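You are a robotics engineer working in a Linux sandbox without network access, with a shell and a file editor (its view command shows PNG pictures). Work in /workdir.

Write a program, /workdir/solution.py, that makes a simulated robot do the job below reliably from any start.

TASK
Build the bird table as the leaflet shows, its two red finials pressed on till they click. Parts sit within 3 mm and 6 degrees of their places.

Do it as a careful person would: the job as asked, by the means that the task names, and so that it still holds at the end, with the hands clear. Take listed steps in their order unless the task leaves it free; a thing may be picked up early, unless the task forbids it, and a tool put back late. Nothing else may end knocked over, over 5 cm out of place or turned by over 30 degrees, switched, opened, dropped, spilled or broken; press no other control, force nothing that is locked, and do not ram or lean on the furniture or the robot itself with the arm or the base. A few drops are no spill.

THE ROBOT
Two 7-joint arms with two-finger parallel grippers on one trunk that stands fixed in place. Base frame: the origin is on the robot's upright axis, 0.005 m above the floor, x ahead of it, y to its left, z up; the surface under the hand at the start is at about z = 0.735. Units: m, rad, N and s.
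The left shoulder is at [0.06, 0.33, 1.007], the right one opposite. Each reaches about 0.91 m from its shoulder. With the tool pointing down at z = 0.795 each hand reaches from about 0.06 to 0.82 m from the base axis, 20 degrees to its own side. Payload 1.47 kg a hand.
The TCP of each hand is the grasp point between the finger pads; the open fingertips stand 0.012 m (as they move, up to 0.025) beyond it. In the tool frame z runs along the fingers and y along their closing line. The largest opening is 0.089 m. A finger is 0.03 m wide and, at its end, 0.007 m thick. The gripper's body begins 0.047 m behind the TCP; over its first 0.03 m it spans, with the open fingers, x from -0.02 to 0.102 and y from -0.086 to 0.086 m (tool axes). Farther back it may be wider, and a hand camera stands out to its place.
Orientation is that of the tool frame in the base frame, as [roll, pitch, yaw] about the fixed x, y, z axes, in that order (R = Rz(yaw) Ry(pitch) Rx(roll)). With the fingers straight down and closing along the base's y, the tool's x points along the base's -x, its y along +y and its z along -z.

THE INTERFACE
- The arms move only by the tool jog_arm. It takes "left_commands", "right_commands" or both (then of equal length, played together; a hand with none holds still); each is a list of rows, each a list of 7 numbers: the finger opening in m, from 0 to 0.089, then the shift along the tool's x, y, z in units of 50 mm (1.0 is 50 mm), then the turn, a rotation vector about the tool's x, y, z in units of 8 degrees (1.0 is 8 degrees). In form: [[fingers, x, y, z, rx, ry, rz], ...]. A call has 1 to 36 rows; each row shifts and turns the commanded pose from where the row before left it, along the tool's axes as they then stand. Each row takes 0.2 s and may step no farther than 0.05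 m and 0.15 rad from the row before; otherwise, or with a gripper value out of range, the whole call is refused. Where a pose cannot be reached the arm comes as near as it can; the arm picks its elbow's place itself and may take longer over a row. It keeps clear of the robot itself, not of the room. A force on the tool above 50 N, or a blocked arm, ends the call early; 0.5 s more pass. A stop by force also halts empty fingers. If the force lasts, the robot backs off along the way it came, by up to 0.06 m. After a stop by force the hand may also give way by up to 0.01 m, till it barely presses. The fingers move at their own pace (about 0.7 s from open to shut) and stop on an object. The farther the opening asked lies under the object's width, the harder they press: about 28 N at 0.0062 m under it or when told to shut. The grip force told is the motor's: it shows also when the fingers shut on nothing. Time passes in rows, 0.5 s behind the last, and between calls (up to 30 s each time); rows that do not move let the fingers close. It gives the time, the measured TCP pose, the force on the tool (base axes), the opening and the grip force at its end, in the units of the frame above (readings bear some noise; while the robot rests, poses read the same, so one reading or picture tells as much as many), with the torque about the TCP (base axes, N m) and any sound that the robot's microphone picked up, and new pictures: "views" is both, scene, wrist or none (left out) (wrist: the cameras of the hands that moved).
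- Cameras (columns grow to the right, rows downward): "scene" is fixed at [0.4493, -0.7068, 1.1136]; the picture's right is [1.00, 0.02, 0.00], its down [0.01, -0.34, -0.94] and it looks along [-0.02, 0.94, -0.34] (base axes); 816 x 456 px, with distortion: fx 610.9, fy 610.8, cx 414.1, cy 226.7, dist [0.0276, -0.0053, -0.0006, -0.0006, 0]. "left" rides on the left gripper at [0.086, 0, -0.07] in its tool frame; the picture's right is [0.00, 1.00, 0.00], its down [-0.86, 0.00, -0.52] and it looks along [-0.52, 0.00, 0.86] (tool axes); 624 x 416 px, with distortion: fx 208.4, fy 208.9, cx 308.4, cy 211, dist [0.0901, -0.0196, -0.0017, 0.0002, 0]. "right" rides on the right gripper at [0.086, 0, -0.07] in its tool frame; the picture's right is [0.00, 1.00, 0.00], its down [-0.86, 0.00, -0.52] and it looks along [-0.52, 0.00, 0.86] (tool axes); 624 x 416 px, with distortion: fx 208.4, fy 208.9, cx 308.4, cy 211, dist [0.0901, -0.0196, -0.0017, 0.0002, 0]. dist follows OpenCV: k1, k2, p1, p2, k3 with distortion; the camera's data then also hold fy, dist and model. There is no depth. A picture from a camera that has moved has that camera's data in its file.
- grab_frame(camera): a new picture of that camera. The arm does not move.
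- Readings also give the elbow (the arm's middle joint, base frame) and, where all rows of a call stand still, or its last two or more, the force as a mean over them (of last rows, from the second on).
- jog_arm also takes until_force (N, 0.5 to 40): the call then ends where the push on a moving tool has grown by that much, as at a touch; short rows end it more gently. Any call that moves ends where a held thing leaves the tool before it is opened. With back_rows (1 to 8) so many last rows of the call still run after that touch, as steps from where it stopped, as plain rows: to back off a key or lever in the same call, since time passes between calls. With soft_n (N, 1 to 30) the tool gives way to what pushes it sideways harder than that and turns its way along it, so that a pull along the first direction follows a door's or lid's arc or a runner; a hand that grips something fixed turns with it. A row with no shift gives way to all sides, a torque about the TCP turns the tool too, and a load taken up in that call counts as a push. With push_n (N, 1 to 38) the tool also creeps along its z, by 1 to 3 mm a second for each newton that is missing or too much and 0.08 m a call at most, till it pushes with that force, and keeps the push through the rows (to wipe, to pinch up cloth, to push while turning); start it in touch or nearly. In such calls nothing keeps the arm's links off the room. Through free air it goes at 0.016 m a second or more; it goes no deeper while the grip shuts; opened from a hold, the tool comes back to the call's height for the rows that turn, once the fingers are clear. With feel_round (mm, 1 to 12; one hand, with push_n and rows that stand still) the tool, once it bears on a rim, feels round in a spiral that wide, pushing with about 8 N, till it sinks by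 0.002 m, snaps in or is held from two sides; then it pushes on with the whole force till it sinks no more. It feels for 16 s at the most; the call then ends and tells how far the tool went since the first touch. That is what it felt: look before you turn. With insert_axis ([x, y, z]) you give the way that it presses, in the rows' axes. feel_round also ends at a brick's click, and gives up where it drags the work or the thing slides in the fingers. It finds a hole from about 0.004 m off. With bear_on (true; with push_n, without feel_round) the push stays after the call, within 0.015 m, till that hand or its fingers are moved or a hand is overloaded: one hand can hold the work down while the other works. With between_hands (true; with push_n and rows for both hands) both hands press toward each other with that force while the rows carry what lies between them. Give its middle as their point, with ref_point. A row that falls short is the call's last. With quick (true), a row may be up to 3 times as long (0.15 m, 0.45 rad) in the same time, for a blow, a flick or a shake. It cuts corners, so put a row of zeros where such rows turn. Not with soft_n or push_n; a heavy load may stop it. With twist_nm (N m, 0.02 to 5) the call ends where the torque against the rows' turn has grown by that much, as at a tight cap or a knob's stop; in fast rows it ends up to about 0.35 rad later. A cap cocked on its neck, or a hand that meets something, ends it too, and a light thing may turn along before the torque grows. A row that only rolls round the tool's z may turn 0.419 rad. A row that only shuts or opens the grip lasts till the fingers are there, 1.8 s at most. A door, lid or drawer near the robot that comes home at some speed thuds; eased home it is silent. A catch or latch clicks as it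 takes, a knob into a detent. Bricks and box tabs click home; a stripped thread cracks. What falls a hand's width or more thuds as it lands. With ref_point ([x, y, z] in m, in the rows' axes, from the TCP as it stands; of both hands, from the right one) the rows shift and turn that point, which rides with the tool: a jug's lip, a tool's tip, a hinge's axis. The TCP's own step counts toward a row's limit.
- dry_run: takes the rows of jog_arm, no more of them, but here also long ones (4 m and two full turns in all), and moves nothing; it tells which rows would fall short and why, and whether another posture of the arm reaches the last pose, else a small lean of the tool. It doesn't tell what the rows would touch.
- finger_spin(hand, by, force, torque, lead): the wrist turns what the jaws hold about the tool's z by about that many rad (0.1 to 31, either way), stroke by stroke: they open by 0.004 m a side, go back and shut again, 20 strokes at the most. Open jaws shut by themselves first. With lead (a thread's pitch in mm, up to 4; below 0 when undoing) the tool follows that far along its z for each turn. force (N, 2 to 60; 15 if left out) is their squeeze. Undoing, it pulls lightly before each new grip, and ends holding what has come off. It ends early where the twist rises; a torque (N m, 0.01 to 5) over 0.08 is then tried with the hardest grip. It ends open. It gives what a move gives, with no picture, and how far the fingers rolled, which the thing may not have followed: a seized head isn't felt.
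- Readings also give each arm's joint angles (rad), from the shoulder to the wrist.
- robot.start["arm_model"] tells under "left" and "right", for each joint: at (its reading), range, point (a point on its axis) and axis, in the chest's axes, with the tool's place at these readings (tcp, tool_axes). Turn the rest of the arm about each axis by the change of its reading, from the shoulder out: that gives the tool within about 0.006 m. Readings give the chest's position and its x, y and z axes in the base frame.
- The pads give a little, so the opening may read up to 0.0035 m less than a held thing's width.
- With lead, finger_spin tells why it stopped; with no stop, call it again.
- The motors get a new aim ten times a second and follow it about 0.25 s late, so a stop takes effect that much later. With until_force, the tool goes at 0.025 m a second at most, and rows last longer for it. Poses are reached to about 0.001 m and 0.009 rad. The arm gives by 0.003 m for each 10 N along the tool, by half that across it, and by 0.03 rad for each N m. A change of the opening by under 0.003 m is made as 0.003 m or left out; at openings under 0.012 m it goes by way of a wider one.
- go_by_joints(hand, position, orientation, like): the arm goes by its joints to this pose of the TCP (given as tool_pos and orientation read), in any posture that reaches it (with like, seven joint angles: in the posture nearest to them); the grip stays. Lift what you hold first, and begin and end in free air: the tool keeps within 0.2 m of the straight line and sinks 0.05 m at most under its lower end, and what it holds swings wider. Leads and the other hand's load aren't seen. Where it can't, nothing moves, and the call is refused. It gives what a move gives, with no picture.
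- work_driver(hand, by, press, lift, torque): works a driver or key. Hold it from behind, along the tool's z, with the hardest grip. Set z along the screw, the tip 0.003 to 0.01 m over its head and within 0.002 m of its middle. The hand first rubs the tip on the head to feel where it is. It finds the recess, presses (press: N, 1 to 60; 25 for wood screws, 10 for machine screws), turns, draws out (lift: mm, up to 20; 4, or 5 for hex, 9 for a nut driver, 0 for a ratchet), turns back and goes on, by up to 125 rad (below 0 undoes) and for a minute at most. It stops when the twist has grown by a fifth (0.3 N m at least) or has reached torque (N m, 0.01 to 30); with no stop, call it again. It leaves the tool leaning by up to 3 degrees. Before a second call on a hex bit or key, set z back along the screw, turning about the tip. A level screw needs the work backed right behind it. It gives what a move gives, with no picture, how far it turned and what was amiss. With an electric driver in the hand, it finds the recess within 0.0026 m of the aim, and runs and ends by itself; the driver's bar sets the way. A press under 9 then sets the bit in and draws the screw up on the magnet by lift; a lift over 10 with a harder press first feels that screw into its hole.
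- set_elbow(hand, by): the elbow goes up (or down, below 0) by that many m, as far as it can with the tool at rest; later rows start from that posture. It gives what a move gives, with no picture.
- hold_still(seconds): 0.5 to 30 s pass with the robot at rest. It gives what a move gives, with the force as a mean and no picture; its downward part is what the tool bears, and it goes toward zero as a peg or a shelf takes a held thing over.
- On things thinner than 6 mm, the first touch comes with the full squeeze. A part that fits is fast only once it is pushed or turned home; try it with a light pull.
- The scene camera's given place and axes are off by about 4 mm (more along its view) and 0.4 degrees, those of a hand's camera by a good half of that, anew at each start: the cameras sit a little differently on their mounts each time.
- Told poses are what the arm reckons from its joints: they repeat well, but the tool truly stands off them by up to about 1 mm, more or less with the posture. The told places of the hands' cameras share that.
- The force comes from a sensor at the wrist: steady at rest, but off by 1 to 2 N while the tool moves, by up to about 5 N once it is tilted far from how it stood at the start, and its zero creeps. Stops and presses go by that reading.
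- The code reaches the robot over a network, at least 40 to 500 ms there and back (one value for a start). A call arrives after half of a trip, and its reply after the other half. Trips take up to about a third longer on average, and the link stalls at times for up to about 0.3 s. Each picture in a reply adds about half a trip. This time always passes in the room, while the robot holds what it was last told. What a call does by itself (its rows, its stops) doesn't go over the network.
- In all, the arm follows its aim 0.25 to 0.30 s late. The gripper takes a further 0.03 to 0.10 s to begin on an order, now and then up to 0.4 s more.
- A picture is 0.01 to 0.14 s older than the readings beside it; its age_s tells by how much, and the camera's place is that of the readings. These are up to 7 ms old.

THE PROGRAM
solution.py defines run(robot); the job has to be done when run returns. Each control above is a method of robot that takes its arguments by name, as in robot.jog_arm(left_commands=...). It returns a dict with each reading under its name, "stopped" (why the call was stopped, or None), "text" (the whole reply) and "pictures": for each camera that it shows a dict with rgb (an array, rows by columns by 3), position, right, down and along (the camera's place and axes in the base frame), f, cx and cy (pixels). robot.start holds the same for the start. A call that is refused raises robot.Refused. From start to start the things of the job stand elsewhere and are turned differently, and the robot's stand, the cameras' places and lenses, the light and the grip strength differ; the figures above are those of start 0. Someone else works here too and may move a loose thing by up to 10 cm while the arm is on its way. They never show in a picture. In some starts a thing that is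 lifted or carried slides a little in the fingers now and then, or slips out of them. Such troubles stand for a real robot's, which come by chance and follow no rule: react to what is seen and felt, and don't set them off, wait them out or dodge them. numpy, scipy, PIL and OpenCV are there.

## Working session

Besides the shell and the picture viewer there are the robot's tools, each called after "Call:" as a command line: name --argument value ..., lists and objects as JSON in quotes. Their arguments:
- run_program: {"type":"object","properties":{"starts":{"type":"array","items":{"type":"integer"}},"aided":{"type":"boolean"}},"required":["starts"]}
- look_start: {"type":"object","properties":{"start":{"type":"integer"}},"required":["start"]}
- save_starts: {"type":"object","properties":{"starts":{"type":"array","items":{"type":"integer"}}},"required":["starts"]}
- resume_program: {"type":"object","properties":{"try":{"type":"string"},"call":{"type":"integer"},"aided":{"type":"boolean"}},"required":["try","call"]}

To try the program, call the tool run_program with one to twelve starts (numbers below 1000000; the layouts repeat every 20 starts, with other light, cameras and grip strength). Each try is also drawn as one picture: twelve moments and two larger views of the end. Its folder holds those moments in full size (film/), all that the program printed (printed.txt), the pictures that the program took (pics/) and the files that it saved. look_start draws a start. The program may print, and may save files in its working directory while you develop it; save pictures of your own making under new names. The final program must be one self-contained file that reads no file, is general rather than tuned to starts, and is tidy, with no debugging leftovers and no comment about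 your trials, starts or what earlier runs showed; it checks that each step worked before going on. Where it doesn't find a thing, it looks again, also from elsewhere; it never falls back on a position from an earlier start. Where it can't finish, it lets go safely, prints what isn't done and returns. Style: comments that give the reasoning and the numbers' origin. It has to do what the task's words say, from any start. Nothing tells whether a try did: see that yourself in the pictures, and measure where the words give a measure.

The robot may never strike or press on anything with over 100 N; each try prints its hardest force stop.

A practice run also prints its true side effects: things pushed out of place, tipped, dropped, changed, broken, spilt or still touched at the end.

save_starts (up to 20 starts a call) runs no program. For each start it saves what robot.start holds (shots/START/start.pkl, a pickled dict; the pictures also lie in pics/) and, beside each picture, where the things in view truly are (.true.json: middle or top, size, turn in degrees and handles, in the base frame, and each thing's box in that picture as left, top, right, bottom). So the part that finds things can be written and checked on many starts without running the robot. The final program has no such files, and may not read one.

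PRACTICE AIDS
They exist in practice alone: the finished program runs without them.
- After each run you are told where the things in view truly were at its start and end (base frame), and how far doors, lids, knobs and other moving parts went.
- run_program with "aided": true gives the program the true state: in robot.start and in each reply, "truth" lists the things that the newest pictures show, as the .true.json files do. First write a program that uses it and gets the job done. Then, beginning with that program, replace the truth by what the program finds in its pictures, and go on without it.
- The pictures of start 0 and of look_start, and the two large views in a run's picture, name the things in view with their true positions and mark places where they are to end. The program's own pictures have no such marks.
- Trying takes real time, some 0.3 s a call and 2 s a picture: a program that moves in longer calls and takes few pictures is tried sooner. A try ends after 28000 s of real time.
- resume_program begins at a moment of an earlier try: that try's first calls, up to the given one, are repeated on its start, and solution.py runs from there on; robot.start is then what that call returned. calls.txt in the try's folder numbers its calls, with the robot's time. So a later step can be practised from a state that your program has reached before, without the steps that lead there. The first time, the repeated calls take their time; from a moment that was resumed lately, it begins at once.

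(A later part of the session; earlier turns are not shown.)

```bash
cd /workdir && cat dev/src/10_geometry.py dev/src/20_shape.py dev/src/25_kit.py
```

```text
import collections
import functools
import itertools

import cv2
import numpy as np
from scipy.spatial import ConvexHull
from scipy.spatial.transform import Rotation

MM = 1e-3
DEG = np.pi / 180
X, Y, Z = np.eye(3)


# ----------------------------------------------------------------------------
# Poses (4 x 4 matrices)
# ----------------------------------------------------------------------------

def pose(rotation=np.eye(3), position=(0, 0, 0)):
    T = np.eye(4)
    T[:3, :3], T[:3, 3] = rotation, position
    return T


def shift(vector):
    return pose(position=vector)


def turn(vector):
    return pose(cv2.Rodrigues(np.array(vector, float))[0])


def turn_onto(a, b):
    """The shortest turn that takes the direction a to b."""
    axis = np.cross(a, b) + 1e-9 * np.cross(a, (0.1, 1, 0))  # opposites need some axis too
    return turn(axis / np.linalg.norm(axis) * np.arccos(np.clip(a @ b, -1, 1)))


def inverse(T):
    return pose(T[:3, :3].T, -T[:3, :3].T @ T[:3, 3])


def moved(T, points):
    return points @ T[:3, :3].T + T[:3, 3]


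def nudged(T, step):
    """T after a step (shift, rotation vector) along its own axes."""
    return T @ shift(step[:3]) @ turn(step[3:])


def step_between(A, B):
    """The step along A's axes that leads to B."""
    D = inverse(A) @ B
    return np.r_[D[:3, 3], Rotation.from_matrix(D[:3, :3]).as_rotvec()]


def stations(A, B, count):
    """The poses that cut the straight way from A to B into count steps."""
    way = step_between(A, B)
    return [nudged(A, way * i / count) for i in range(count + 1)]


def norm(vectors):
    return np.linalg.norm(vectors, axis=-1)


def unit(vectors):
    return vectors / (norm(vectors)[..., None] + 1e-12)


def spread(shift_mm, turn_deg):
    """Six standard deviations of a pose; either argument is one value or three."""
    return np.r_[np.ones(3) * shift_mm * MM, np.ones(3) * turn_deg * DEG]


def pointing_down(position, yaw, pitch=0.0):
    """A tool pose with the fingers down, whose camera looks out along yaw.

    A positive pitch swings the fingers back, so the camera looks more steeply down.
    """
    return shift(position) @ turn(Z * yaw) @ turn(Y * (np.pi + pitch))


# ----------------------------------------------------------------------------
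# Shapes
# ----------------------------------------------------------------------------

CREASE, OUTLINE, MOUTH = range(3)  # kinds of edge; a mouth is the rim of a hole or groove
SIDES = 10                         # round solids count as prisms of this many sides


class Shape:
    """A rigid thing, described in mm and kept in m.

    edges   points on sharp edges, for the cameras to find
    limbs   points on the axes of round pieces, whose outline depends on the viewpoint
    solids  convex pieces (as planes), which hide things and take up room
    skin    points on the surface, for keeping clear of it
    """

    def __init__(self, name, colour, flips=(), is_round=False):
        self.name, self.colour = name, colour
        self.flips = flips              # axes about which half a turn leaves it the same
        self.is_round = is_round        # any turn about z leaves it the same
        self.edges = np.zeros((0, 13))  # point, tangent, both faces' normals, is a mouth
        self.limbs = np.zeros((0, 8))   # point, axis, radius, slope of the radius
        self.knobs = []                 # centres and radii of balls
        self.solids = np.zeros((0, SIDES + 2, 4))
        self.bounds = np.zeros((0, 4))  # a sphere round each solid
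        self.skin = np.zeros((0, 3))
        self.corners = np.zeros((0, 3))
        self.bulk = np.zeros((0, 3))    # points well inside the solids

    def _edge(self, points, tangents, first, second, mouth):
        columns = np.broadcast_arrays(points * MM, tangents, first, second)
        rows = np.c_[np.hstack(columns), np.full(len(points), mouth)]
        self.edges = np.vstack([self.edges, rows])

    def _line(self, a, b, first, second, mouth=False):
        # The count grows with the root of the length, so short ends have their say too.
        count = int(1.3 * np.sqrt(norm(b - a)) - 0.5)
        along = (np.arange(count)[:, None] + 0.8) / (count + 0.6)
        self._edge(a + along * (b - a), unit(b - a), first, second, mouth)

    def _solid(self, corners):
        corners = corners * MM
        planes = ConvexHull(corners).equations
        alike = planes[:, :3] @ planes[:, :3].T > 0.9999
        planes = planes[np.unique(alike.argmax(1))]
        self.solids = np.vstack([self.solids, np.resize(planes, (1, SIDES + 2, 4))])
        self.corners = np.vstack([self.corners, corners])
        middle = corners.mean(0)
        self.bounds = np.vstack([self.bounds, np.r_[middle, norm(corners - middle).max()]])
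        inner = np.linspace(middle, corners[::len(corners) // 8 | 1], 4, False)
        self.bulk = np.vstack([self.bulk, inner.reshape(-1, 3)])

    @staticmethod
    def _between(a, b, pitch=4.0):
        return np.linspace(a, b, int(np.max(norm(b - a)) / pitch) + 2)

    @staticmethod
    def _spokes(frame, count):
        angles = np.arange(count)[:, None] * 2 * np.pi / count
        return np.cos(angles) * frame[:3, 0] + np.sin(angles) * frame[:3, 1]

    def prism(self, outline, depth, frame=pose(), pieces=None):
        """An anticlockwise outline in the frame's xy, drawn out evenly along its z.

        pieces lists the corners of its convex parts, where it has several.
        """
        flat = moved(frame, np.c_[outline, np.zeros(len(outline))])
        axis = frame[:3, 2]
        half = axis * depth / 2
        ahead = np.roll(flat, -1, 0)
        walls = unit(np.cross(ahead - flat, axis))
        for i, (a, b) in enumerate(zip(flat, ahead)):
            self._line(a + half, b + half, axis, walls[i])
            self._line(a - half, b - half, -axis, walls[i])
            self._line(a - half, a + half, walls[i - 1], walls[i])
            wall = self._between(self._between(a, b) - half, self._between(a, b) + half, 6.0)
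            self.skin = np.vstack([self.skin, wall.reshape(-1, 3) * MM])
        for piece in pieces or [range(len(flat))]:
            self._solid(np.vstack([flat[list(piece)] + half, flat[list(piece)] - half]))
        return self

    def block(self, length, width, height, at=(0, 0, 0)):
        """A box whose underside's middle is at `at`."""
        outline = np.array([(-1, -1), (1, -1), (1, 1), (-1, 1)]) * (length / 2, width / 2)
        return self.prism(outline, height, shift(at + Z * height / 2))

    def turned(self, profile, rims, frame=pose()):
        """A round piece from (radius, height) pairs going up; rims are its sharp corners."""
        profile = np.array(profile, float)
        origin, axis = frame[:3, 3], frame[:3, 2]
        runs = unit(np.diff(profile, axis=0))
        normals = np.vstack([(0, -1), runs[:, ::-1] * (1, -1), (0, 1)])
        for i in rims:
            radius, height = profile[i]
            spokes = self._spokes(frame, 2 * int(2.6 * np.sqrt(radius) + 0.5))
            below, above = (spokes * n[0] + axis * n[1] for n in normals[i:i + 2])
            self._edge(origin + axis * height + spokes * radius, np.cross(axis, spokes),
                       above, below, False)
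        for (r0, h0), (r1, h1) in zip(profile, profile[1:]):
            spokes = self._spokes(frame, 4 * int(r0 / 2 + 2))
            wall = self._between(spokes * r0 + axis * h0, spokes * r1 + axis * h1)
            self.skin = np.vstack([self.skin, (origin + wall.reshape(-1, 3)) * MM])
            count = int((h1 - h0) / 3 + 0.3)
            for t in (np.arange(count) + 0.5) / max(count, 1):
                point, radius = origin + axis * (h0 + t * (h1 - h0)), r0 + t * (r1 - r0)
                limb = np.r_[point * MM, axis, radius * MM, (r1 - r0) / (h1 - h0)]
                self.limbs = np.vstack([self.limbs, limb])
            if count:
                spokes = self._spokes(frame, SIDES)
                self._solid(origin + np.vstack([spokes * r0 + axis * h0, spokes * r1 + axis * h1]))
        return self

    def knob(self, at, radius):
        """A ball. Its outline is always a circle, so its cones need no limbs."""
        angles, limbs = np.array([35, 72, 108, 140, 170]) * DEG, self.limbs
        self.turned(radius * np.c_[np.sin(angles), -np.cos(angles)], [], shift(at))
        self.limbs = limbs
        self.knobs.append((np.multiply(at, MM), radius * MM))
        return self

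    def hole(self, at, diameter, facing=Z):
        spokes = self._spokes(pose(), 2 * int(2.6 * np.sqrt(diameter / 2) + 0.5))
        self._edge(at + spokes * diameter / 2, np.cross(Z, spokes), facing, -spokes, True)
        return self

    def groove(self, at, length, width):
        ends = at + np.array([(-1, -1, 0), (1, -1, 0), (1, 1, 0), (-1, 1, 0)]) * (length, width, 0) / 2
        for a, b in zip(ends, np.roll(ends, -1, 0)):
            self._line(a, b, Z, unit(np.cross(Z, b - a)), True)
        return self

    def centre(self):
        return (self.skin.min(0) + self.skin.max(0)) / 2

    def radius(self):
        return norm(self.skin - self.centre).max()

    def twins(self):
        """The moves that bring the shape back onto itself."""
        if self.is_round:
            return [turn(Z * angle * DEG) for angle in range(0, 360, 15)]
        return [pose()] + [shift(self.centre) @ turn(axis * np.pi) @ shift(-self.centre)
                           for axis in self.flips]

    def rests(self):
        """The ways it can lie on a flat top, as turns: upright first, then the lowest ones."""
        planes = ConvexHull(self.skin).equations
        depths = planes[:, :3] @ self.centre + planes[:, 3]
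        feet = self.centre - depths[:, None] * planes[:, :3]
        stable = (feet @ planes[:, :3].T + planes[:, 3]).max(1) < 0.01 * MM
        rests = [pose()]
        for up in -planes[stable, :3][np.argsort(-depths[stable])]:
            if not any(self.same_way_up(up, rest[2, :3]) for rest in rests):
                rests.append(turn_onto(up, Z))
        return rests

    def same_way_up(self, one, other):
        if self.is_round:
            return abs(one[2] - other[2]) < 0.15
        return any(one @ twin[:3, :3] @ other > 0.98 for twin in self.twins)

    def apart(self, A, B):
        """How far the shape's ends move from pose A to the nearest pose that looks like B."""
        ends = self.centre + self.radius * np.array([Z, -Z] if self.is_round else [X, -X, Z / 4])
        twins = self.twins[:1] if self.is_round else self.twins
        return min(norm(moved(A, ends) - moved(B @ twin, ends)).max() for twin in twins)

    def yaw_period(self, up):
        if self.is_round and abs(up[2]) > 0.9:
            return 0.0
        return np.pi if any(abs(axis @ up) > 0.9 for axis in self.flips) else 2 * np.pi

    def seen_from_above(self, up, count=72):
        """Points, directions and radii (0 for sharp ones) of edges that any high view shows."""
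        points, tangents, first, second = (self.edges[:, i:i + 3] for i in (0, 3, 6, 9))
        shown = (first @ up > 0.3) | ((second @ up > 0.3) & (self.edges[:, 12] == 0))
        shown &= ~self.hides(up * 10, points, -0.25 * MM)
        rows = np.vstack([np.c_[points, tangents, np.zeros(len(points))][shown],
                          self.limbs[:, :7], self.limbs[:, :7] * (1, 1, 1, 1, 1, 1, -1)])
        for centre, radius in self.knobs:
            ways = self._spokes(turn_onto(Z, up), 16)
            rows = np.vstack([rows, np.c_[np.tile(centre, (16, 1)), ways, np.full(16, radius)]])
        rows = rows[np.linspace(0, len(rows) - 1, min(count, len(rows))).astype(int)]
        return rows[:, :3], rows[:, 3:6], rows[:, 6]

    def contour(self, eye):
        """Edges that face the eye: points, tangents, directions off the material, kinds."""
        points, tangents, first, second = (self.edges[:, i:i + 3] for i in (0, 3, 6, 9))
        mouth = self.edges[:, 12] > 0
        sight = unit(eye - points)
        a, b = (sight * first).sum(1), (sight * second).sum(1)
        shown = np.where(mouth, a > 0.2, (a > 0) | (b > 0))
        kinds = np.where(mouth, MOUTH, np.where((a > 0) & (b > 0), CREASE, OUTLINE))
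        outward = np.where(mouth[:, None], second, first + second)
        found = [(points[shown], tangents[shown], outward[shown], kinds[shown])]

        # A cone's outline runs where its surface normal is square to the line of sight.
        centre, axis, radius, slope = np.split(self.limbs, [3, 6, 7], 1)
        along = ((eye - centre) * axis).sum(1, keepdims=True)
        across = eye - centre - along * axis
        cosine = (radius + slope * along) / (norm(across)[:, None] + 1e-9)
        shown = np.abs(cosine[:, 0]) < 0.9
        sine = np.sqrt(1 - np.minimum(cosine ** 2, 1))
        near = unit(across)
        side = np.cross(axis, near)
        for spoke in (cosine * near + sine * side, cosine * near - sine * side):
            found.append(((centre + radius * spoke)[shown], unit(axis + slope * spoke)[shown],
                          spoke[shown], np.full(shown.sum(), OUTLINE)))
        for centre, radius in self.knobs:
            sight = unit(eye - centre)
            spokes = self._spokes(turn_onto(Z, sight), 24)
            found.append((centre + radius * spokes, np.cross(sight, spokes), spokes,
                          np.full(len(spokes), OUTLINE)))
        return [np.concatenate(column) for column in zip(*found)]

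    def hides(self, eye, points, margin):
        """Which points lie behind the solids, grown by margin (all in the shape's frame)."""
        rays = points - eye
        to_bound = self.bounds[:, :3] - eye
        miss = norm(to_bound) ** 2 - np.maximum(unit(rays) @ to_bound.T, 0) ** 2
        ray, solid = np.nonzero(miss < (self.bounds[:, 3] + abs(margin)) ** 2)
        room = (margin - self.solids[..., 3] - self.solids[..., :3] @ eye)[solid]
        speed = np.einsum("nkj,nj->nk", self.solids[solid, :, :3], rays[ray]) + 1e-12
        enter = np.where(speed < 0, room / speed, 0).max(1)
        leave = np.where(speed > 0, room / speed, 1).min(1)
        hit = (enter > 0) & (enter < np.minimum(leave, 1))  # a camera looks out of its own case
        return np.bincount(ray[hit], minlength=len(points)) > 0


class Body:
    """A thing at a place. A held one has its hand, and T is then given in the tool's frame."""

    def __init__(self, shape, T, hand=None):
        self.shape, self.T, self.hand = shape, T, hand

    @property
    def centre(self):
        return moved(self.T, self.shape.centre)

    @property
    def corners(self):
        return moved(self.T, self.shape.corners)

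    def distance(self, points, solids=slice(None)):
        """How far each point lies outside the solids, at least (below 0: inside)."""
        planes = self.shape.solids[solids].reshape(-1, 4) @ inverse(self.T)
        heights = planes[:, :3] @ points.T + planes[:, 3:]
        return heights.reshape(-1, SIDES + 2, len(points)).max(1).min(0)

    def gap_to(self, other, enough):
        """The room between two bodies, or enough if there is more."""
        if norm(self.centre - other.centre) > self.shape.radius + other.shape.radius + enough:
            return enough
        mine, theirs = self.shape.bounds, other.shape.bounds
        spans = norm(moved(self.T, mine[:, None, :3]) - moved(other.T, theirs[:, :3]))
        close = spans < mine[:, 3:] + theirs[:, 3] + enough
        if not close.any():
            return enough
        return min(enough, other.distance(self.corners, close.any(0)).min(),
                   self.distance(moved(other.T, other.shape.skin), close.any(1)).min())

    def overlaps(self, other):
        """Whether much of one body lies inside the other; a tenon in its hole does not count."""
        return norm(self.centre - other.centre) < self.shape.radius + other.shape.radius and any(
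            np.mean(a.distance(moved(b.T, b.shape.bulk)) < 0) > 0.27
            for a, b in ((self, other), (other, self)))

    def seen_at(self, view):
        return view.tools[self.hand] @ self.T if self.hand else self.T


# ----------------------------------------------------------------------------
# The kit. Sizes are in mm, measured on the parts in close pictures.
# A part's origin is the middle of the face it stands on when built, x along its length.
# ----------------------------------------------------------------------------

UPRIGHT = turn(X * 90 * DEG)   # for outlines drawn in x and z
HALF_TURN = turn(Z * 180 * DEG)
ROOF_PITCH = 28 * DEG
TRAY_HEIGHT = 11.1 * MM


def add_dowel(shape, height, frame):
    shape.turned([(3.45, 0), (3.45, height - 1.2), (2.5, height)], [2], frame)


def floor_shape():
    shape = Shape("floor", "wood").block(200, 150, 18)
    for side in (-1, 1):
        shape.hole((80 * side, 55, 18), 10).hole((80 * side, -55, 18), 10)
        shape.groove((0, 64 * side, 18), 124.4, 8.3).groove((89 * side, 0, 18), 8.3, 74.4)
    return shape.hole((-30, 0, 18), 49.7).hole((38, 0, 18), 7.8)


def gable_shape():
    outline = [(-70, 0), (70, 0), (70, 9.7), (7.3, 43), (7.3, 27.7),
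               (-7.3, 27.7), (-7.3, 43), (-70, 9.7)]
    shape = Shape("gable", "wood", [Z])
    shape.prism(outline, 18, UPRIGHT, [(0, 1, 2, 4, 5, 7), (2, 3, 4), (5, 6, 7)])
    for side in (-1, 1):
        add_dowel(shape, 15, shift((49.6 * side, 0, 20.6)) @ turn(Y * side * ROOF_PITCH))
        shape.hole((55 * side, 0, 0), 10.6, -Z)
    return shape


def ridge_shape():
    right = [(70.5, 0), (70.5, 6.1), (89.5, 6.1), (89.5, 0), (104, 0), (104, 30)]
    outline = right + [(-x, z) for x, z in right[::-1]]
    shape = Shape("ridge beam", "wood", [Z])
    shape.prism(outline, 14, UPRIGHT, [(0, 1, 10, 11), (2, 3, 4, 5), (6, 7, 8, 9), (2, 5, 6, 9)])
    for side in (-1, 1):
        add_dowel(shape, 23, shift((60 * side, 0, 30)))
    return shape


def drilled_board(name, colour, size, hole_x, diameter, flips=(X, Y, Z)):
    shape = Shape(name, colour, flips).block(*size)
    for x in (-hole_x, hole_x):
        shape.hole((x, 0, size[2]), diameter).hole((x, 0, 0), diameter, -Z)
    return shape


def panel_shape():
    shape = drilled_board("roof panel", "green", (216, 92, 8), 80, 8.1, flips=())
    for x in (-56, 0, 56):
        shape.block(13.6, 73.4, 11.8, (x, -9, 8))  # the battens run out at the eaves, -y
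    return shape


def post_shape():
    lower = [(10, 0), (10, 15.5), (7.8, 19.5), (9.7, 23), (7.5, 28), (9.5, 41)]
    upper = [(radius, 90 - height) for radius, height in lower[::-1]]
    profile = [(3.8, -14), (5, -12.5), (5, 0)] + lower + upper + [(5, 90), (5, 114.5), (3.8, 116)]
    return Shape("post", "wood", is_round=True).turned(profile, [0, 1, 3, 14, 17])


def small_parts_tray():
    shape = Shape("tray of small parts", "grey").block(329.6, 299.6, 11.1)
    shape.block(27.5, 27.5, 14, (40, -120, 11.1))  # the peg's stand
    for x, y, gap, length in [(-143, 72, 7.5, 74), (-100, 72, 7.5, 74), (-143, -65, 7.5, 44),
                              (-100, -65, 7.5, 44), (143, 36, 10.5, 104)]:
        for side in (-1, 1):
            shape.block(4, length, 5, (x + side * gap, y, 11.1))  # rails beside thin parts
    return shape


def roof_tray():
    shape = Shape("tray of roof parts", "grey").block(329.6, 299.6, 11.1)
    shape.block(240, 30, 15, (-15, -126, 11.1))  # the posts' rack
    return shape.block(48, 8, 6, (112, -46, 11.1)).block(48, 8, 6, (112, 114, 11.1))


def leaflet_shape():
    leaning = turn(X * 60 * DEG)
    return Shape("leaflet", "grey").prism([(-210, 0), (210, 0), (210, 305), (-210, 305)], 3, leaning)


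FLOOR = floor_shape()
LONG_SLAT = Shape("long slat", "wood", [X, Y, Z]).block(123.6, 7.9, 29.9)
SHORT_SLAT = Shape("short slat", "wood", [X, Y, Z]).block(73.6, 7.9, 29.9)
DISH = Shape("seed dish", "blue", is_round=True).turned(
    [(23, 0), (23.8, 7.5), (26.85, 25.1), (26, 26.1)], [0, 2])
PEG = Shape("apple peg", "wood", is_round=True).turned(
    [(2.6, -13), (3.7, -10), (3.7, 0), (7.95, 0.8), (7.95, 15.7), (5.2, 20.3), (4.9, 45.5),
     (1.9, 58)], [0, 3, 4, 7])
POST = post_shape()
BEAM = drilled_board("wall plate", "wood", (192, 18, 16), 80, 10.4)
GABLE = gable_shape()
RIDGE = ridge_shape()
PANEL = panel_shape()
CAP = drilled_board("ridge cap", "white", (215.6, 36, 12), 60, 8.1)
FINIAL = Shape("finial", "red", is_round=True).turned(
    [(8.8, 0.4), (8.8, 12.9), (5.2, 15)], [0, 1]).knob((0, 0, 23.2), 8.35)
BARE_TRAY = Shape("tray", "grey", [Z]).block(329.6, 299.6, 11.1)
TRAYS = [small_parts_tray(), roof_tray()]
LEAFLET = leaflet_shape()

# Where a part may be held: a point that the pads cover, the line along which they close,
# the width there, and a cost if the hold is off balance or less firm.
HOLDS = {
    LONG_SLAT: [((x, 0, 24), Y, 7.9, abs(x) / 35) for x in (0, -40, 40)],
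    SHORT_SLAT: [((x, 0, 24), Y, 7.9, abs(x) / 25) for x in (0, -25, 25)],
    DISH: [((0, 0, 23), Y, 53.6, 0)],
    PEG: [((0, 0, 11), Y, 16, 0), ((0, 0, 38), Y, 9.9, 1)],
    POST: [((0, 0, 80), Y, 20, 0)],
    BEAM: [((x, 0, 10.5), Y, 18, abs(x) / 30) for x in (0, -45, 45)],
    GABLE: [((0, 0, 22), Y, 18, 0)] + [((x, 0, 15), Y, 18, 1.2) for x in (-35, 35)],
    RIDGE: [((x, 0, 22), Y, 14, abs(x) / 30) for x in (0, -40, 40)],
    PANEL: [((x, 0, 15.3), axis, 13.6, abs(x) / 20) for x in (0, -56, 56) for axis in (X, -X)],
    CAP: [((x, 0, 7.3), Y, 36, abs(x) / 25) for x in (0, -40, 40)],
    FINIAL: [((0, 0, 7.5), Y, 17.8, 0), ((0, 0, 23), Y, 16.8, 2), ((0, 0, 15.7), Z, 31.4, 2)],
}

# A place in the bird table: the part's pose in the floor's frame, how far it is let in
# along its own z, and the kind of part that takes it.
Place = collections.namedtuple("Place", "shape T depth mate")


def places(shape, at, depth, mate, turned=pose(), paired=True):
    """A place, with its like half a turn round the floor."""
    first = shift(np.multiply(at, MM)) @ turned
    return [Place(shape, T, depth * MM, mate) for T in [first, HALF_TURN @ first][:1 + paired]]


CROSSWISE = turn(Z * 90 * DEG)
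STEPS = [  # in the leaflet's order
    places(SHORT_SLAT, (89, 0, 10), 8, FLOOR, CROSSWISE),
    places(LONG_SLAT, (0, 64, 10), 8, FLOOR),
    places(PEG, (38, 0, 18), 13, FLOOR, paired=False),
    places(DISH, (-30, 0, 12), 6, FLOOR, paired=False),
    places(POST, (80, 55, 18), 14, FLOOR) + places(POST, (80, -55, 18), 14, FLOOR),
    places(BEAM, (0, 55, 108), 26, POST),
    places(GABLE, (80, 0, 124), 10, POST, CROSSWISE),
    places(RIDGE, (0, 0, 145.8), 21, GABLE, paired=False),
    places(PANEL, (0, -49.6, 144.6), 15, GABLE, turn(X * ROOF_PITCH)),
    places(CAP, (0, 0, 175.8), 23, RIDGE, paired=False),
    places(FINIAL, (60, 0, 187.8), 11, RIDGE),
]


# ----------------------------------------------------------------------------
# The gripper
# ----------------------------------------------------------------------------

WIDE_OPEN = 0.089


def fingertip(opening):
    """How far the fingertips stand beyond the TCP: each finger swings on a 55 mm link."""
    return 0.0255 - 0.055 + np.sqrt(0.055 ** 2 - (opening / 2 - 0.009) ** 2)


@functools.lru_cache(maxsize=None)
def gripper_shape(opening_mm):
    shape = Shape("gripper", "black")
    pad, tip = opening_mm / 2, fingertip(opening_mm * MM) / MM
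    for frame in (turn(Z * 90 * DEG) @ UPRIGHT, turn(Z * -90 * DEG) @ UPRIGHT):
        for outline, width in [([(0, -41), (7, -41), (7, 0), (0, 0)], 30),         # pad
                               ([(7, -41), (13, -41), (13, -8), (7, -8)], 15),     # its backing
                               ([(0, -60), (30, -78), (42, -72), (17, -36), (0, -36)], 28)]:
            shape.prism(np.add(outline, (pad, tip)), width, frame)
    shape.prism([(-40, -150), (40, -150), (21, -47), (-21, -47)], 104, UPRIGHT)    # housing
    shape.prism([(-56, -115), (-28, -115), (-28, -74), (-56, -74)], 36, UPRIGHT)   # plug
    shape.turned([(125, -310), (125, -195), (50, -194), (50, -150)], [])           # wrist
    return shape.prism([(34, -125), (88, -98), (105, -79), (92, -62), (72, -72), (34, -110)],
                       32, UPRIGHT)                                                # camera
```

```bash
cd /workdir && cat dev/src/30_view.py dev/src/35_fit.py dev/src/40_search.py
```

```text
# ----------------------------------------------------------------------------
# Pictures, and fitting shapes to their edges
# ----------------------------------------------------------------------------

# Brightness and two colour differences; those count more, as grain and shadows leave them alone.
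CHANNELS = np.array([[0.33, 0.34, 0.33], [0.6, 0.0, -0.6], [-0.35, 0.7, -0.35]], np.float32)


def sample(image, pixels, interpolation=cv2.INTER_LINEAR):
    """The image's values at an (n, m, 2) array of pixels."""
    runs = np.array_split(pixels.astype(np.float32), pixels.shape[1] // 30000 + 1, 1)
    return np.hstack([cv2.remap(image, run, None, interpolation, borderMode=cv2.BORDER_REPLICATE)
                      for run in runs])  # OpenCV takes under 32767 columns at a time


class View:
    """One picture, with the pose of its camera and of the hands at that moment."""

    def __init__(self, picture, mount, tools, grippers):
        self.rgb = np.asarray(picture["rgb"])
        self.focal = np.array([picture["f"], picture.get("fy", picture["f"])])
        self.middle = np.array([picture["cx"], picture["cy"]])
        self.lens = [float(k) for k in picture.get("dist", np.zeros(5))]
        axes = np.array([picture["right"], picture["down"], picture["along"]]).T
        self.told = pose(Rotation.from_matrix(axes).as_matrix(), picture["position"])
        self.mount = mount          # the camera's error on its mount, shared by its views
        self.slack = np.zeros(6)    # what the arm's own error adds in this posture
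        self.tools, self.grippers = tools, grippers
        image = cv2.GaussianBlur(self.rgb.astype(np.float32) @ CHANNELS.T, (0, 0), 0.6)
        self.dx, self.dy = (np.rint(cv2.Scharr(image, -1, *order) / 2).astype(np.int16)
                            for order in ((1, 0), (0, 1)))  # in 1/16 grey level a pixel
        # Most of a picture is plain surface, so the median gradient tells its grain.
        self.grain = float(np.median(norm(self.dx[::4, ::4]))) + 5

    @property
    def T(self):
        return nudged(self.told, self.mount + self.slack)

    def project(self, points):
        local = moved(inverse(self.T), points)
        depth = np.maximum(local[..., 2], 1e-3)
        x, y = local[..., 0] / depth, local[..., 1] / depth
        k1, k2, p1, p2, k3 = self.lens
        r2 = np.minimum(x * x + y * y, 3.5)  # the lens model folds back beyond the corners
        gain = 1 + r2 * (k1 + r2 * (k2 + r2 * k3)) + np.clip(2 * (p1 * y + p2 * x), -0.1, 0.1)
        return np.stack([x * gain + p2 * r2, y * gain + p1 * r2], -1) * self.focal + self.middle

    def rays(self, pixels):
        flat = cv2.undistortPoints(((pixels - self.middle) / self.focal)[None], np.eye(3),
                                   np.array(self.lens)).reshape(-1, 2)
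        return unit(np.c_[flat, np.ones(len(flat))]) @ self.T[:3, :3].T

    def frames(self, pixels, border=4):
        rows, columns = self.rgb.shape[:2]
        u, v = pixels[..., 0], pixels[..., 1]
        return (u > border) & (v > border) & (u < columns - 1 - border) & (v < rows - 1 - border)

    def hidden(self, points, bodies, margin):
        eye = self.T[:3, 3]
        behind = np.zeros(len(points), bool)
        rays = unit(points - eye)
        for body in bodies if len(points) else []:
            T = body.seen_at(self)
            towards = moved(T, body.shape.centre) - eye
            if towards @ towards - max((rays @ towards).max(), 0) ** 2 < body.shape.radius ** 2:
                back = inverse(T)
                behind |= body.shape.hides(moved(back, eye), moved(back, points), margin)
        return behind

    def range_for(self, shape):
        """Farther off, a slat is under 3 px wide, or a large thing under 100 px across."""
        return self.focal[0] * max(2.6 * MM, shape.radius / 50)

    def shows(self, points, shape):
        shown = self.frames(self.project(points))
        shown &= norm(points - self.told[:3, 3]) < self.range_for(shape)
        shown[shown] = ~self.hidden(points[shown], self.grippers, 0.8 * MM)
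        return shown

    def edgels(self):
        return Edgels(self)


class Trace:
    """A body's visible edges in one view, and the picture's edges found across them."""

    def __init__(self, view, body, others, reach):
        self.view, self.body = view, body
        T = body.seen_at(view)
        eye = moved(inverse(T), view.T[:3, 3])
        local, tangents, outward, kinds = body.shape.contour(eye)
        points = moved(T, local)
        keep = ~body.shape.hides(eye, local, -0.25 * MM)
        self.possible = keep.sum()
        keep[keep] = view.shows(points[keep], body.shape)
        # Sight lines end 4 mm early, so that what a body stands on does not hide its foot.
        ends = points[keep] + 4 * MM * unit(view.told[:3, 3] - points[keep])
        keep[keep] = ~view.hidden(ends, [other for other in others if other is not body], 0.8 * MM)
        points, tangents, outward = points[keep], tangents[keep], outward[keep]
        self.points, self.kinds, self.keep = points, kinds[keep], keep
        if not len(points):
            return
        probes = view.project(points[:, None] + np.vstack([np.zeros(3), np.eye(3) * 1e-4]))
        self.pixels = probes[:, 0]
        flow = (probes[:, 1:] - probes[:, :1]) / 1e-4
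        normals = unit(np.einsum("nij,ni->nj", flow, tangents @ T[:3, :3].T))[:, ::-1] * (1, -1)
        gain = np.einsum("nij,nj->ni", flow, normals)
        sign = np.where((gain * (outward @ T[:3, :3].T)).sum(1) < 0, -1, 1)[:, None]
        self.normals = normals * sign  # in the picture, pointing off the material
        self.gain = gain * sign        # pixels along the normal for each m that the point moves
        self._measure(reach)

    def __len__(self):
        return len(self.points)

    def _measure(self, reach):
        steps = np.arange(-reach - 1, reach + 1.1, 1.0)
        line = self.pixels[:, None] + self.normals[:, None] * steps[:, None]
        nx, ny = self.normals[:, 0, None, None], self.normals[:, 1, None, None]
        aside = self.normals[:, None, ::-1] * (0.7, -0.7)
        dx, dy = (sum(sample(image, line + s * aside, cv2.INTER_CUBIC) for s in (-1, 1)) / 2
                  for image in (self.view.dx, self.view.dy))
        across, along = dx * nx + dy * ny, dy * nx - dx * ny
        size = norm(across)
        before, here, after = size[:, :-2], size[:, 1:-1], size[:, 2:]
        peak = (here > before) & (here >= after)
        peak &= (self.kinds != MOUTH)[:, None] | (across[:, 1:-1, 0] < 0)  # holes are dark
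        curve = np.minimum(before - 2 * here + after, -1e-6)
        self.offsets = steps[1:-1] + np.where(peak, 0.5 * (before - after) / curve, 0)
        energy = np.maximum(here ** 2 - 4 * norm(along)[:, 1:-1] ** 2, 0) * peak
        self.quality = energy / (energy + (3 * self.view.grain) ** 2)
        self.strength = np.sqrt(energy)

    def match(self, expected, tolerance):
        """For each point the likeliest edge near the expected offset: its miss and weight."""
        misses = self.offsets - np.reshape(expected, (-1, 1))
        nearness = np.exp(-0.5 * (misses / tolerance) ** 2)
        best = (self.quality * np.sqrt(self.strength) * nearness).argmax(1)
        rows = np.arange(len(self))
        return misses[rows, best], (self.quality * nearness)[rows, best]

    def leverage(self, frame):
        """Pixels that each point moves for a step of the given frame, which carries it."""
        moment = np.cross(self.points - frame[:3, 3], self.gain)
        return np.hstack([self.gain @ frame[:3, :3], moment @ frame[:3, :3]])


class Freedom:
    """Bodies that may move as one in a fit, by sigma along the axes of frame."""

    def __init__(self, bodies, sigma, frame=None):
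        self.bodies, self.sigma = bodies, sigma
        self.frame = shift(bodies[0].centre) if frame is None else frame
        self.step = np.zeros(6)
        self.origins = [inverse(self.frame) @ body.T for body in bodies]

    def apply(self):
        for body, origin in zip(self.bodies, self.origins):
            body.T = nudged(self.frame, self.step) @ origin


def resting(body):
    """The freedom of a thing on a flat top. Only long ones tilt, by lying on a rail or an edge."""
    tilt = 0.05 if body.shape.is_round else 2
    return Freedom([body], spread(5, (tilt, tilt, 2 + 0.3 / body.shape.radius)))


EDGE_NOISE = 0.6  # px; single points scatter by 0.25, but those along one edge err together


def fit(views, freedoms, scenery, reach=6, calibrate=False):
    """Move bodies until their edges lie on the pictures' edges, from up to reach px away.

    With calibrate, the errors of the cameras' mounts and of the arms' poses are fitted too.
    """
    unknowns = {id(free.step): (free.step, free.sigma) for free in freedoms}
    for view in views if calibrate else []:
        unknowns[id(view.mount)] = (view.mount, spread(3, 0.3))
        unknowns[id(view.slack)] = (view.slack, spread(0.3, 0.05))
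    columns = {key: np.arange(6) + 6 * i for i, key in enumerate(unknowns)}
    stiffness = np.concatenate([sigma for _, sigma in unknowns.values()]) ** -2.0
    tolerance = reach * 0.6
    while tolerance > 0.45:
        equations = []
        for view, free in itertools.product(views, freedoms):
            for body in free.bodies:
                trace = Trace(view, body, scenery, max(2, round(tolerance / 0.6)))
                if not len(trace):
                    continue
                frame = body.seen_at(view) @ inverse(body.T) @ nudged(free.frame, free.step)
                J, keys = trace.leverage(frame), [free.step]
                if calibrate:
                    camera = -trace.leverage(view.T)
                    J = np.hstack([J, camera, camera * (body.hand is None)])
                    keys += [view.mount, view.slack]
                equations.append((trace, J, np.concatenate([columns[id(key)] for key in keys])))
        so_far = np.concatenate([value for value, _ in unknowns.values()])
        change = np.zeros(len(so_far))
        for _ in range(3):
            H, g = np.diag(stiffness), -stiffness * so_far
            for trace, J, index in equations:
                expected = J @ change[index]
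                miss, weight = trace.match(expected, max(tolerance, 0.7))
                weighted = J.T * weight / EDGE_NOISE ** 2
                H[np.ix_(index, index)] += weighted @ J
                g[index] += weighted @ (miss + expected)
            change = np.linalg.solve(H, g)
            tolerance *= 0.8
        for key, (value, _) in unknowns.items():
            value += change[columns[key]]
        for free in freedoms:
            free.apply()


def has_colour(rgb, colour):
    """Generous tests, as the light, the cameras and the paint all vary."""
    r, g, b = np.moveaxis(rgb + 4.0, -1, 0)
    return {"red": r > 1.55 * g,
            "blue": b > 1.12 * r,
            "green": (g > 1.04 * r) & (g > b),
            "white": (r < 1.45 * b) & (g > 100),
            "wood": (r > 1.03 * b) & (r > 0.98 * g),
            "grey": r < 1.4 * b}[colour]


def support(views, body, scenery):
    """How well the pictures bear a body out (0 to 1), and how many views' worth of it they show."""
    agreed = asked = shown = 0.0
    for view in views:
        trace = Trace(view, body, scenery, 2)
        if len(trace) < 6:
            continue
        weight = trace.match(0, 1.0)[1]
        inside = sample(view.rgb, (trace.pixels - 2 * trace.normals)[None])[0]
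        weight *= np.where(has_colour(inside, body.shape.colour), 1, 0.3)
        # Two faces that meet in a crease are often lit alike, so a missing crease says little.
        counts = np.where(trace.kinds == CREASE, 0.3, 1)
        agreed += weight @ counts
        asked += counts.sum()
        shown += len(trace) / trace.possible
    return agreed / (asked + 2), shown


# ----------------------------------------------------------------------------
# Finding things anywhere on the table
# ----------------------------------------------------------------------------

class Edgels:
    """A view's edge pixels: each is a ray, and a plane through it in which the edge must lie."""

    def __init__(self, view):
        edges = cv2.Canny(view.dx, view.dy, 1.5 * view.grain, 3 * view.grain, L2gradient=True)
        rows, columns = np.nonzero(edges)
        dx, dy = view.dx[rows, columns].astype(float), view.dy[rows, columns].astype(float)
        angle = 0.5 * np.arctan2(2 * (dx * dy).sum(1), (dx * dx - dy * dy).sum(1))
        across = np.c_[np.cos(angle), np.sin(angle)]
        pixels = np.c_[columns, rows].astype(float)
        energy = (dx * dx + dy * dy).sum(1)
        rays = view.rays(pixels)
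        planes = unit(np.cross(rays, view.rays(pixels + across[:, ::-1] * (1, -1))))
        self.rays, self.planes = rays @ view.T[:3, :3], planes @ view.T[:3, :3]  # camera's axes
        self.quality = energy / (energy + (4 * view.grain) ** 2)
        self.quality[view.hidden(view.T[:3, 3] + 0.15 * rays, view.grippers, 1 * MM)] = 0
        self.sides = sample(view.rgb, np.array([pixels + 2 * across, pixels - 2 * across]))


class Sweep:
    """Scores every place and turn of a shape over a patch of the table.

    For one height and one direction, the edge pixels that could belong to such an edge are cast
    onto a map of the patch, from all views. A pose's score is then a sum of shifted maps.
    """

    LAYER = TRAY_HEIGHT / 4
    FULL_MARK = 45  # for a clear edge in one view; those of five views fit into a byte
    MEMORY = 30e6   # bytes of maps kept

    def __init__(self, views, shape, low, high, pitch):
        self.views, self.shape, self.pitch = views, shape, pitch
        self.rim = int(shape.radius / pitch) + 2
        self.origin = np.array(low[:2]) - self.rim * pitch
        self.size = (np.subtract(high[:2], low[:2]) / pitch).astype(int) + 1
        self.maps, self.edgels = collections.OrderedDict(), []
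        for view in views:
            edgels, back = view.edgels, view.T[:3, :3].T
            tinted = has_colour(edgels.sides, shape.colour).any(0) & (edgels.quality > 0)
            self.edgels.append((view.T[:3, 3], view.range_for(shape), edgels.rays[tinted] @ back,
                                edgels.planes[tinted] @ back, edgels.quality[tinted]))

    def edge_map(self, key):
        if key not in self.maps:
            if len(self.maps) * np.prod(self.size + 2 * self.rim) > self.MEMORY:
                self.maps.popitem(last=False)
            height, direction, radius = key[0] * self.LAYER, unit(np.array(key[1:4])), key[4] * MM
            total = np.zeros(self.size + 2 * self.rim, np.uint8)
            for eye, farthest, rays, planes, quality in self.edgels:
                chosen = np.abs(planes @ direction) < 0.25
                rays, planes = rays[chosen], planes[chosen]
                aside = rays @ np.cross(direction, np.eye(3))
                starts = eye + radius * unit(aside)  # from a round outline to its axis
                run = (height - starts[:, 2]) / np.minimum(rays[:, 2], -1e-3)
                cells = ((starts + rays * run[:, None])[:, :2] - self.origin) / self.pitch
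                cells = np.rint(cells).astype(int)
                good = (np.abs(planes @ direction) < 0.28 * norm(aside)) & (run < farthest)
                good &= np.all((cells >= 0) & (cells < total.shape), 1)
                marks = np.zeros_like(total)
                marks[tuple(cells[good].T)] = quality[chosen][good] * self.FULL_MARK / 3
                total = cv2.add(total, marks + 2 * cv2.dilate(marks, None))
            self.maps[key] = total
        self.maps.move_to_end(key)
        return self.maps[key]

    def coverage(self, height):
        """How many of the views show each place."""
        axes = [(np.arange(0, n, 5) + self.rim + 2) * self.pitch for n in self.size]
        grid = np.stack(np.meshgrid(*axes, [height], indexing="ij"), -1)[:, :, 0]
        points = grid.reshape(-1, 3) + np.r_[self.origin, 0]
        count = sum(view.shows(points, self.shape) for view in self.views).reshape(grid.shape[:2])
        width = self.rim // 5 * 2 + 1
        count = cv2.blur(count.astype(np.float32), (width, width))
        return cv2.resize(count, (int(self.size[1]), int(self.size[0])))

    def guesses(self, rest, level, count):
        """The best (score, pose) pairs for the shape lying on one face at one height."""
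        shape = self.shape
        lying = rest @ shift(-shape.centre)
        lying[2, 3] += level - moved(lying, shape.skin)[:, 2].min()
        points, directions, radii = shape.seen_from_above(rest[2, :3])
        sweep = shape.yaw_period(rest[2, :3])
        yaws = np.linspace(0, sweep, int(sweep / min(2 * self.pitch / shape.radius, 0.2)) + 1, False)
        best = np.zeros(self.size, np.uint16)
        best_yaw = np.zeros(self.size)
        for yaw in yaws:
            T = turn(Z * yaw) @ lying
            places, ways = moved(T, points), directions @ T[:3, :3].T
            ways *= np.where(ways @ (1, 0.01, 0.001) < 0, -1, 1)[:, None]
            keys = np.rint(np.c_[places[:, 2] / self.LAYER, ways * 4, radii / MM]).astype(int)
            cells = np.rint(places[:, :2] / self.pitch).astype(int) + self.rim
            score = np.zeros_like(best)
            for key, (i, j) in zip(keys.tolist(), cells.tolist()):
                score += self.edge_map(tuple(key))[i:i + len(best), j:j + best.shape[1]]
            best_yaw[score > best] = yaw
            best = np.maximum(best, score)
        seen = self.coverage(moved(lying, shape.centre)[2])
        score = best / (self.FULL_MARK * len(points) * (np.maximum(seen, 1) + 1.5))
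        peaks = np.argwhere((score == cv2.dilate(score, np.ones((5, 5)))) & (score > 0))
        peaks = peaks[np.argsort(-score[tuple(peaks.T)])[:count]]
        return [(score[i, j], shift(np.r_[self.origin + (self.rim + np.r_[i, j]) * self.pitch, 0])
                 @ turn(Z * best_yaw[i, j]) @ lying) for i, j in peaks]


def search(views, shape, patch, rests, levels, scenery, follow=3):
    """Yields (support, body) for each thing of this shape in a patch, the clearest first.

    For each way of lying and each level, so many of the sweep's best guesses are fitted.
    """
    pitch = np.clip(shape.radius / 15, 1.5 * MM, 3.5 * MM)
    sweep = Sweep(views, shape, *patch, pitch)
    lists = [sweep.guesses(rest, level, 300) for rest in rests for level in levels]
    scenery = list(scenery)
    while True:
        guesses = []
        for ranked in lists:
            chosen = []
            for score, T in ranked:
                if (len(chosen) < follow
                        and all(shape.apart(T, other) > 4 * pitch for _, other in chosen)
                        and not any(map(Body(shape, T).overlaps, scenery))):
                    chosen.append((score, T))
            guesses += chosen
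        found = []
        for score, T in guesses:
            if score < 0.6 * max(score for score, _ in guesses):
                continue
            # Many things look much the same either way round, so both ways are tried.
            centre = moved(T, shape.centre)
            turned = shift(centre) @ HALF_TURN @ shift(-centre) @ T
            for start in [T] + [turned] * int(shape.apart(T, turned) > 4 * pitch):
                body = Body(shape, start)
                fit(views, [resting(body)], scenery, reach=5)
                agreement, shown = support(views, body, scenery)
                if shown > 0.4 and not any(map(body.overlaps, scenery)):
                    found.append((agreement, body))
        if not found:
            return
        best = max(found, key=lambda pair: pair[0])
        scenery.append(best[1])
        yield best


def patch_round(points, margin):
    points = np.reshape(points, (-1, 3))
    return points.min(0) - margin, points.max(0) + margin
```

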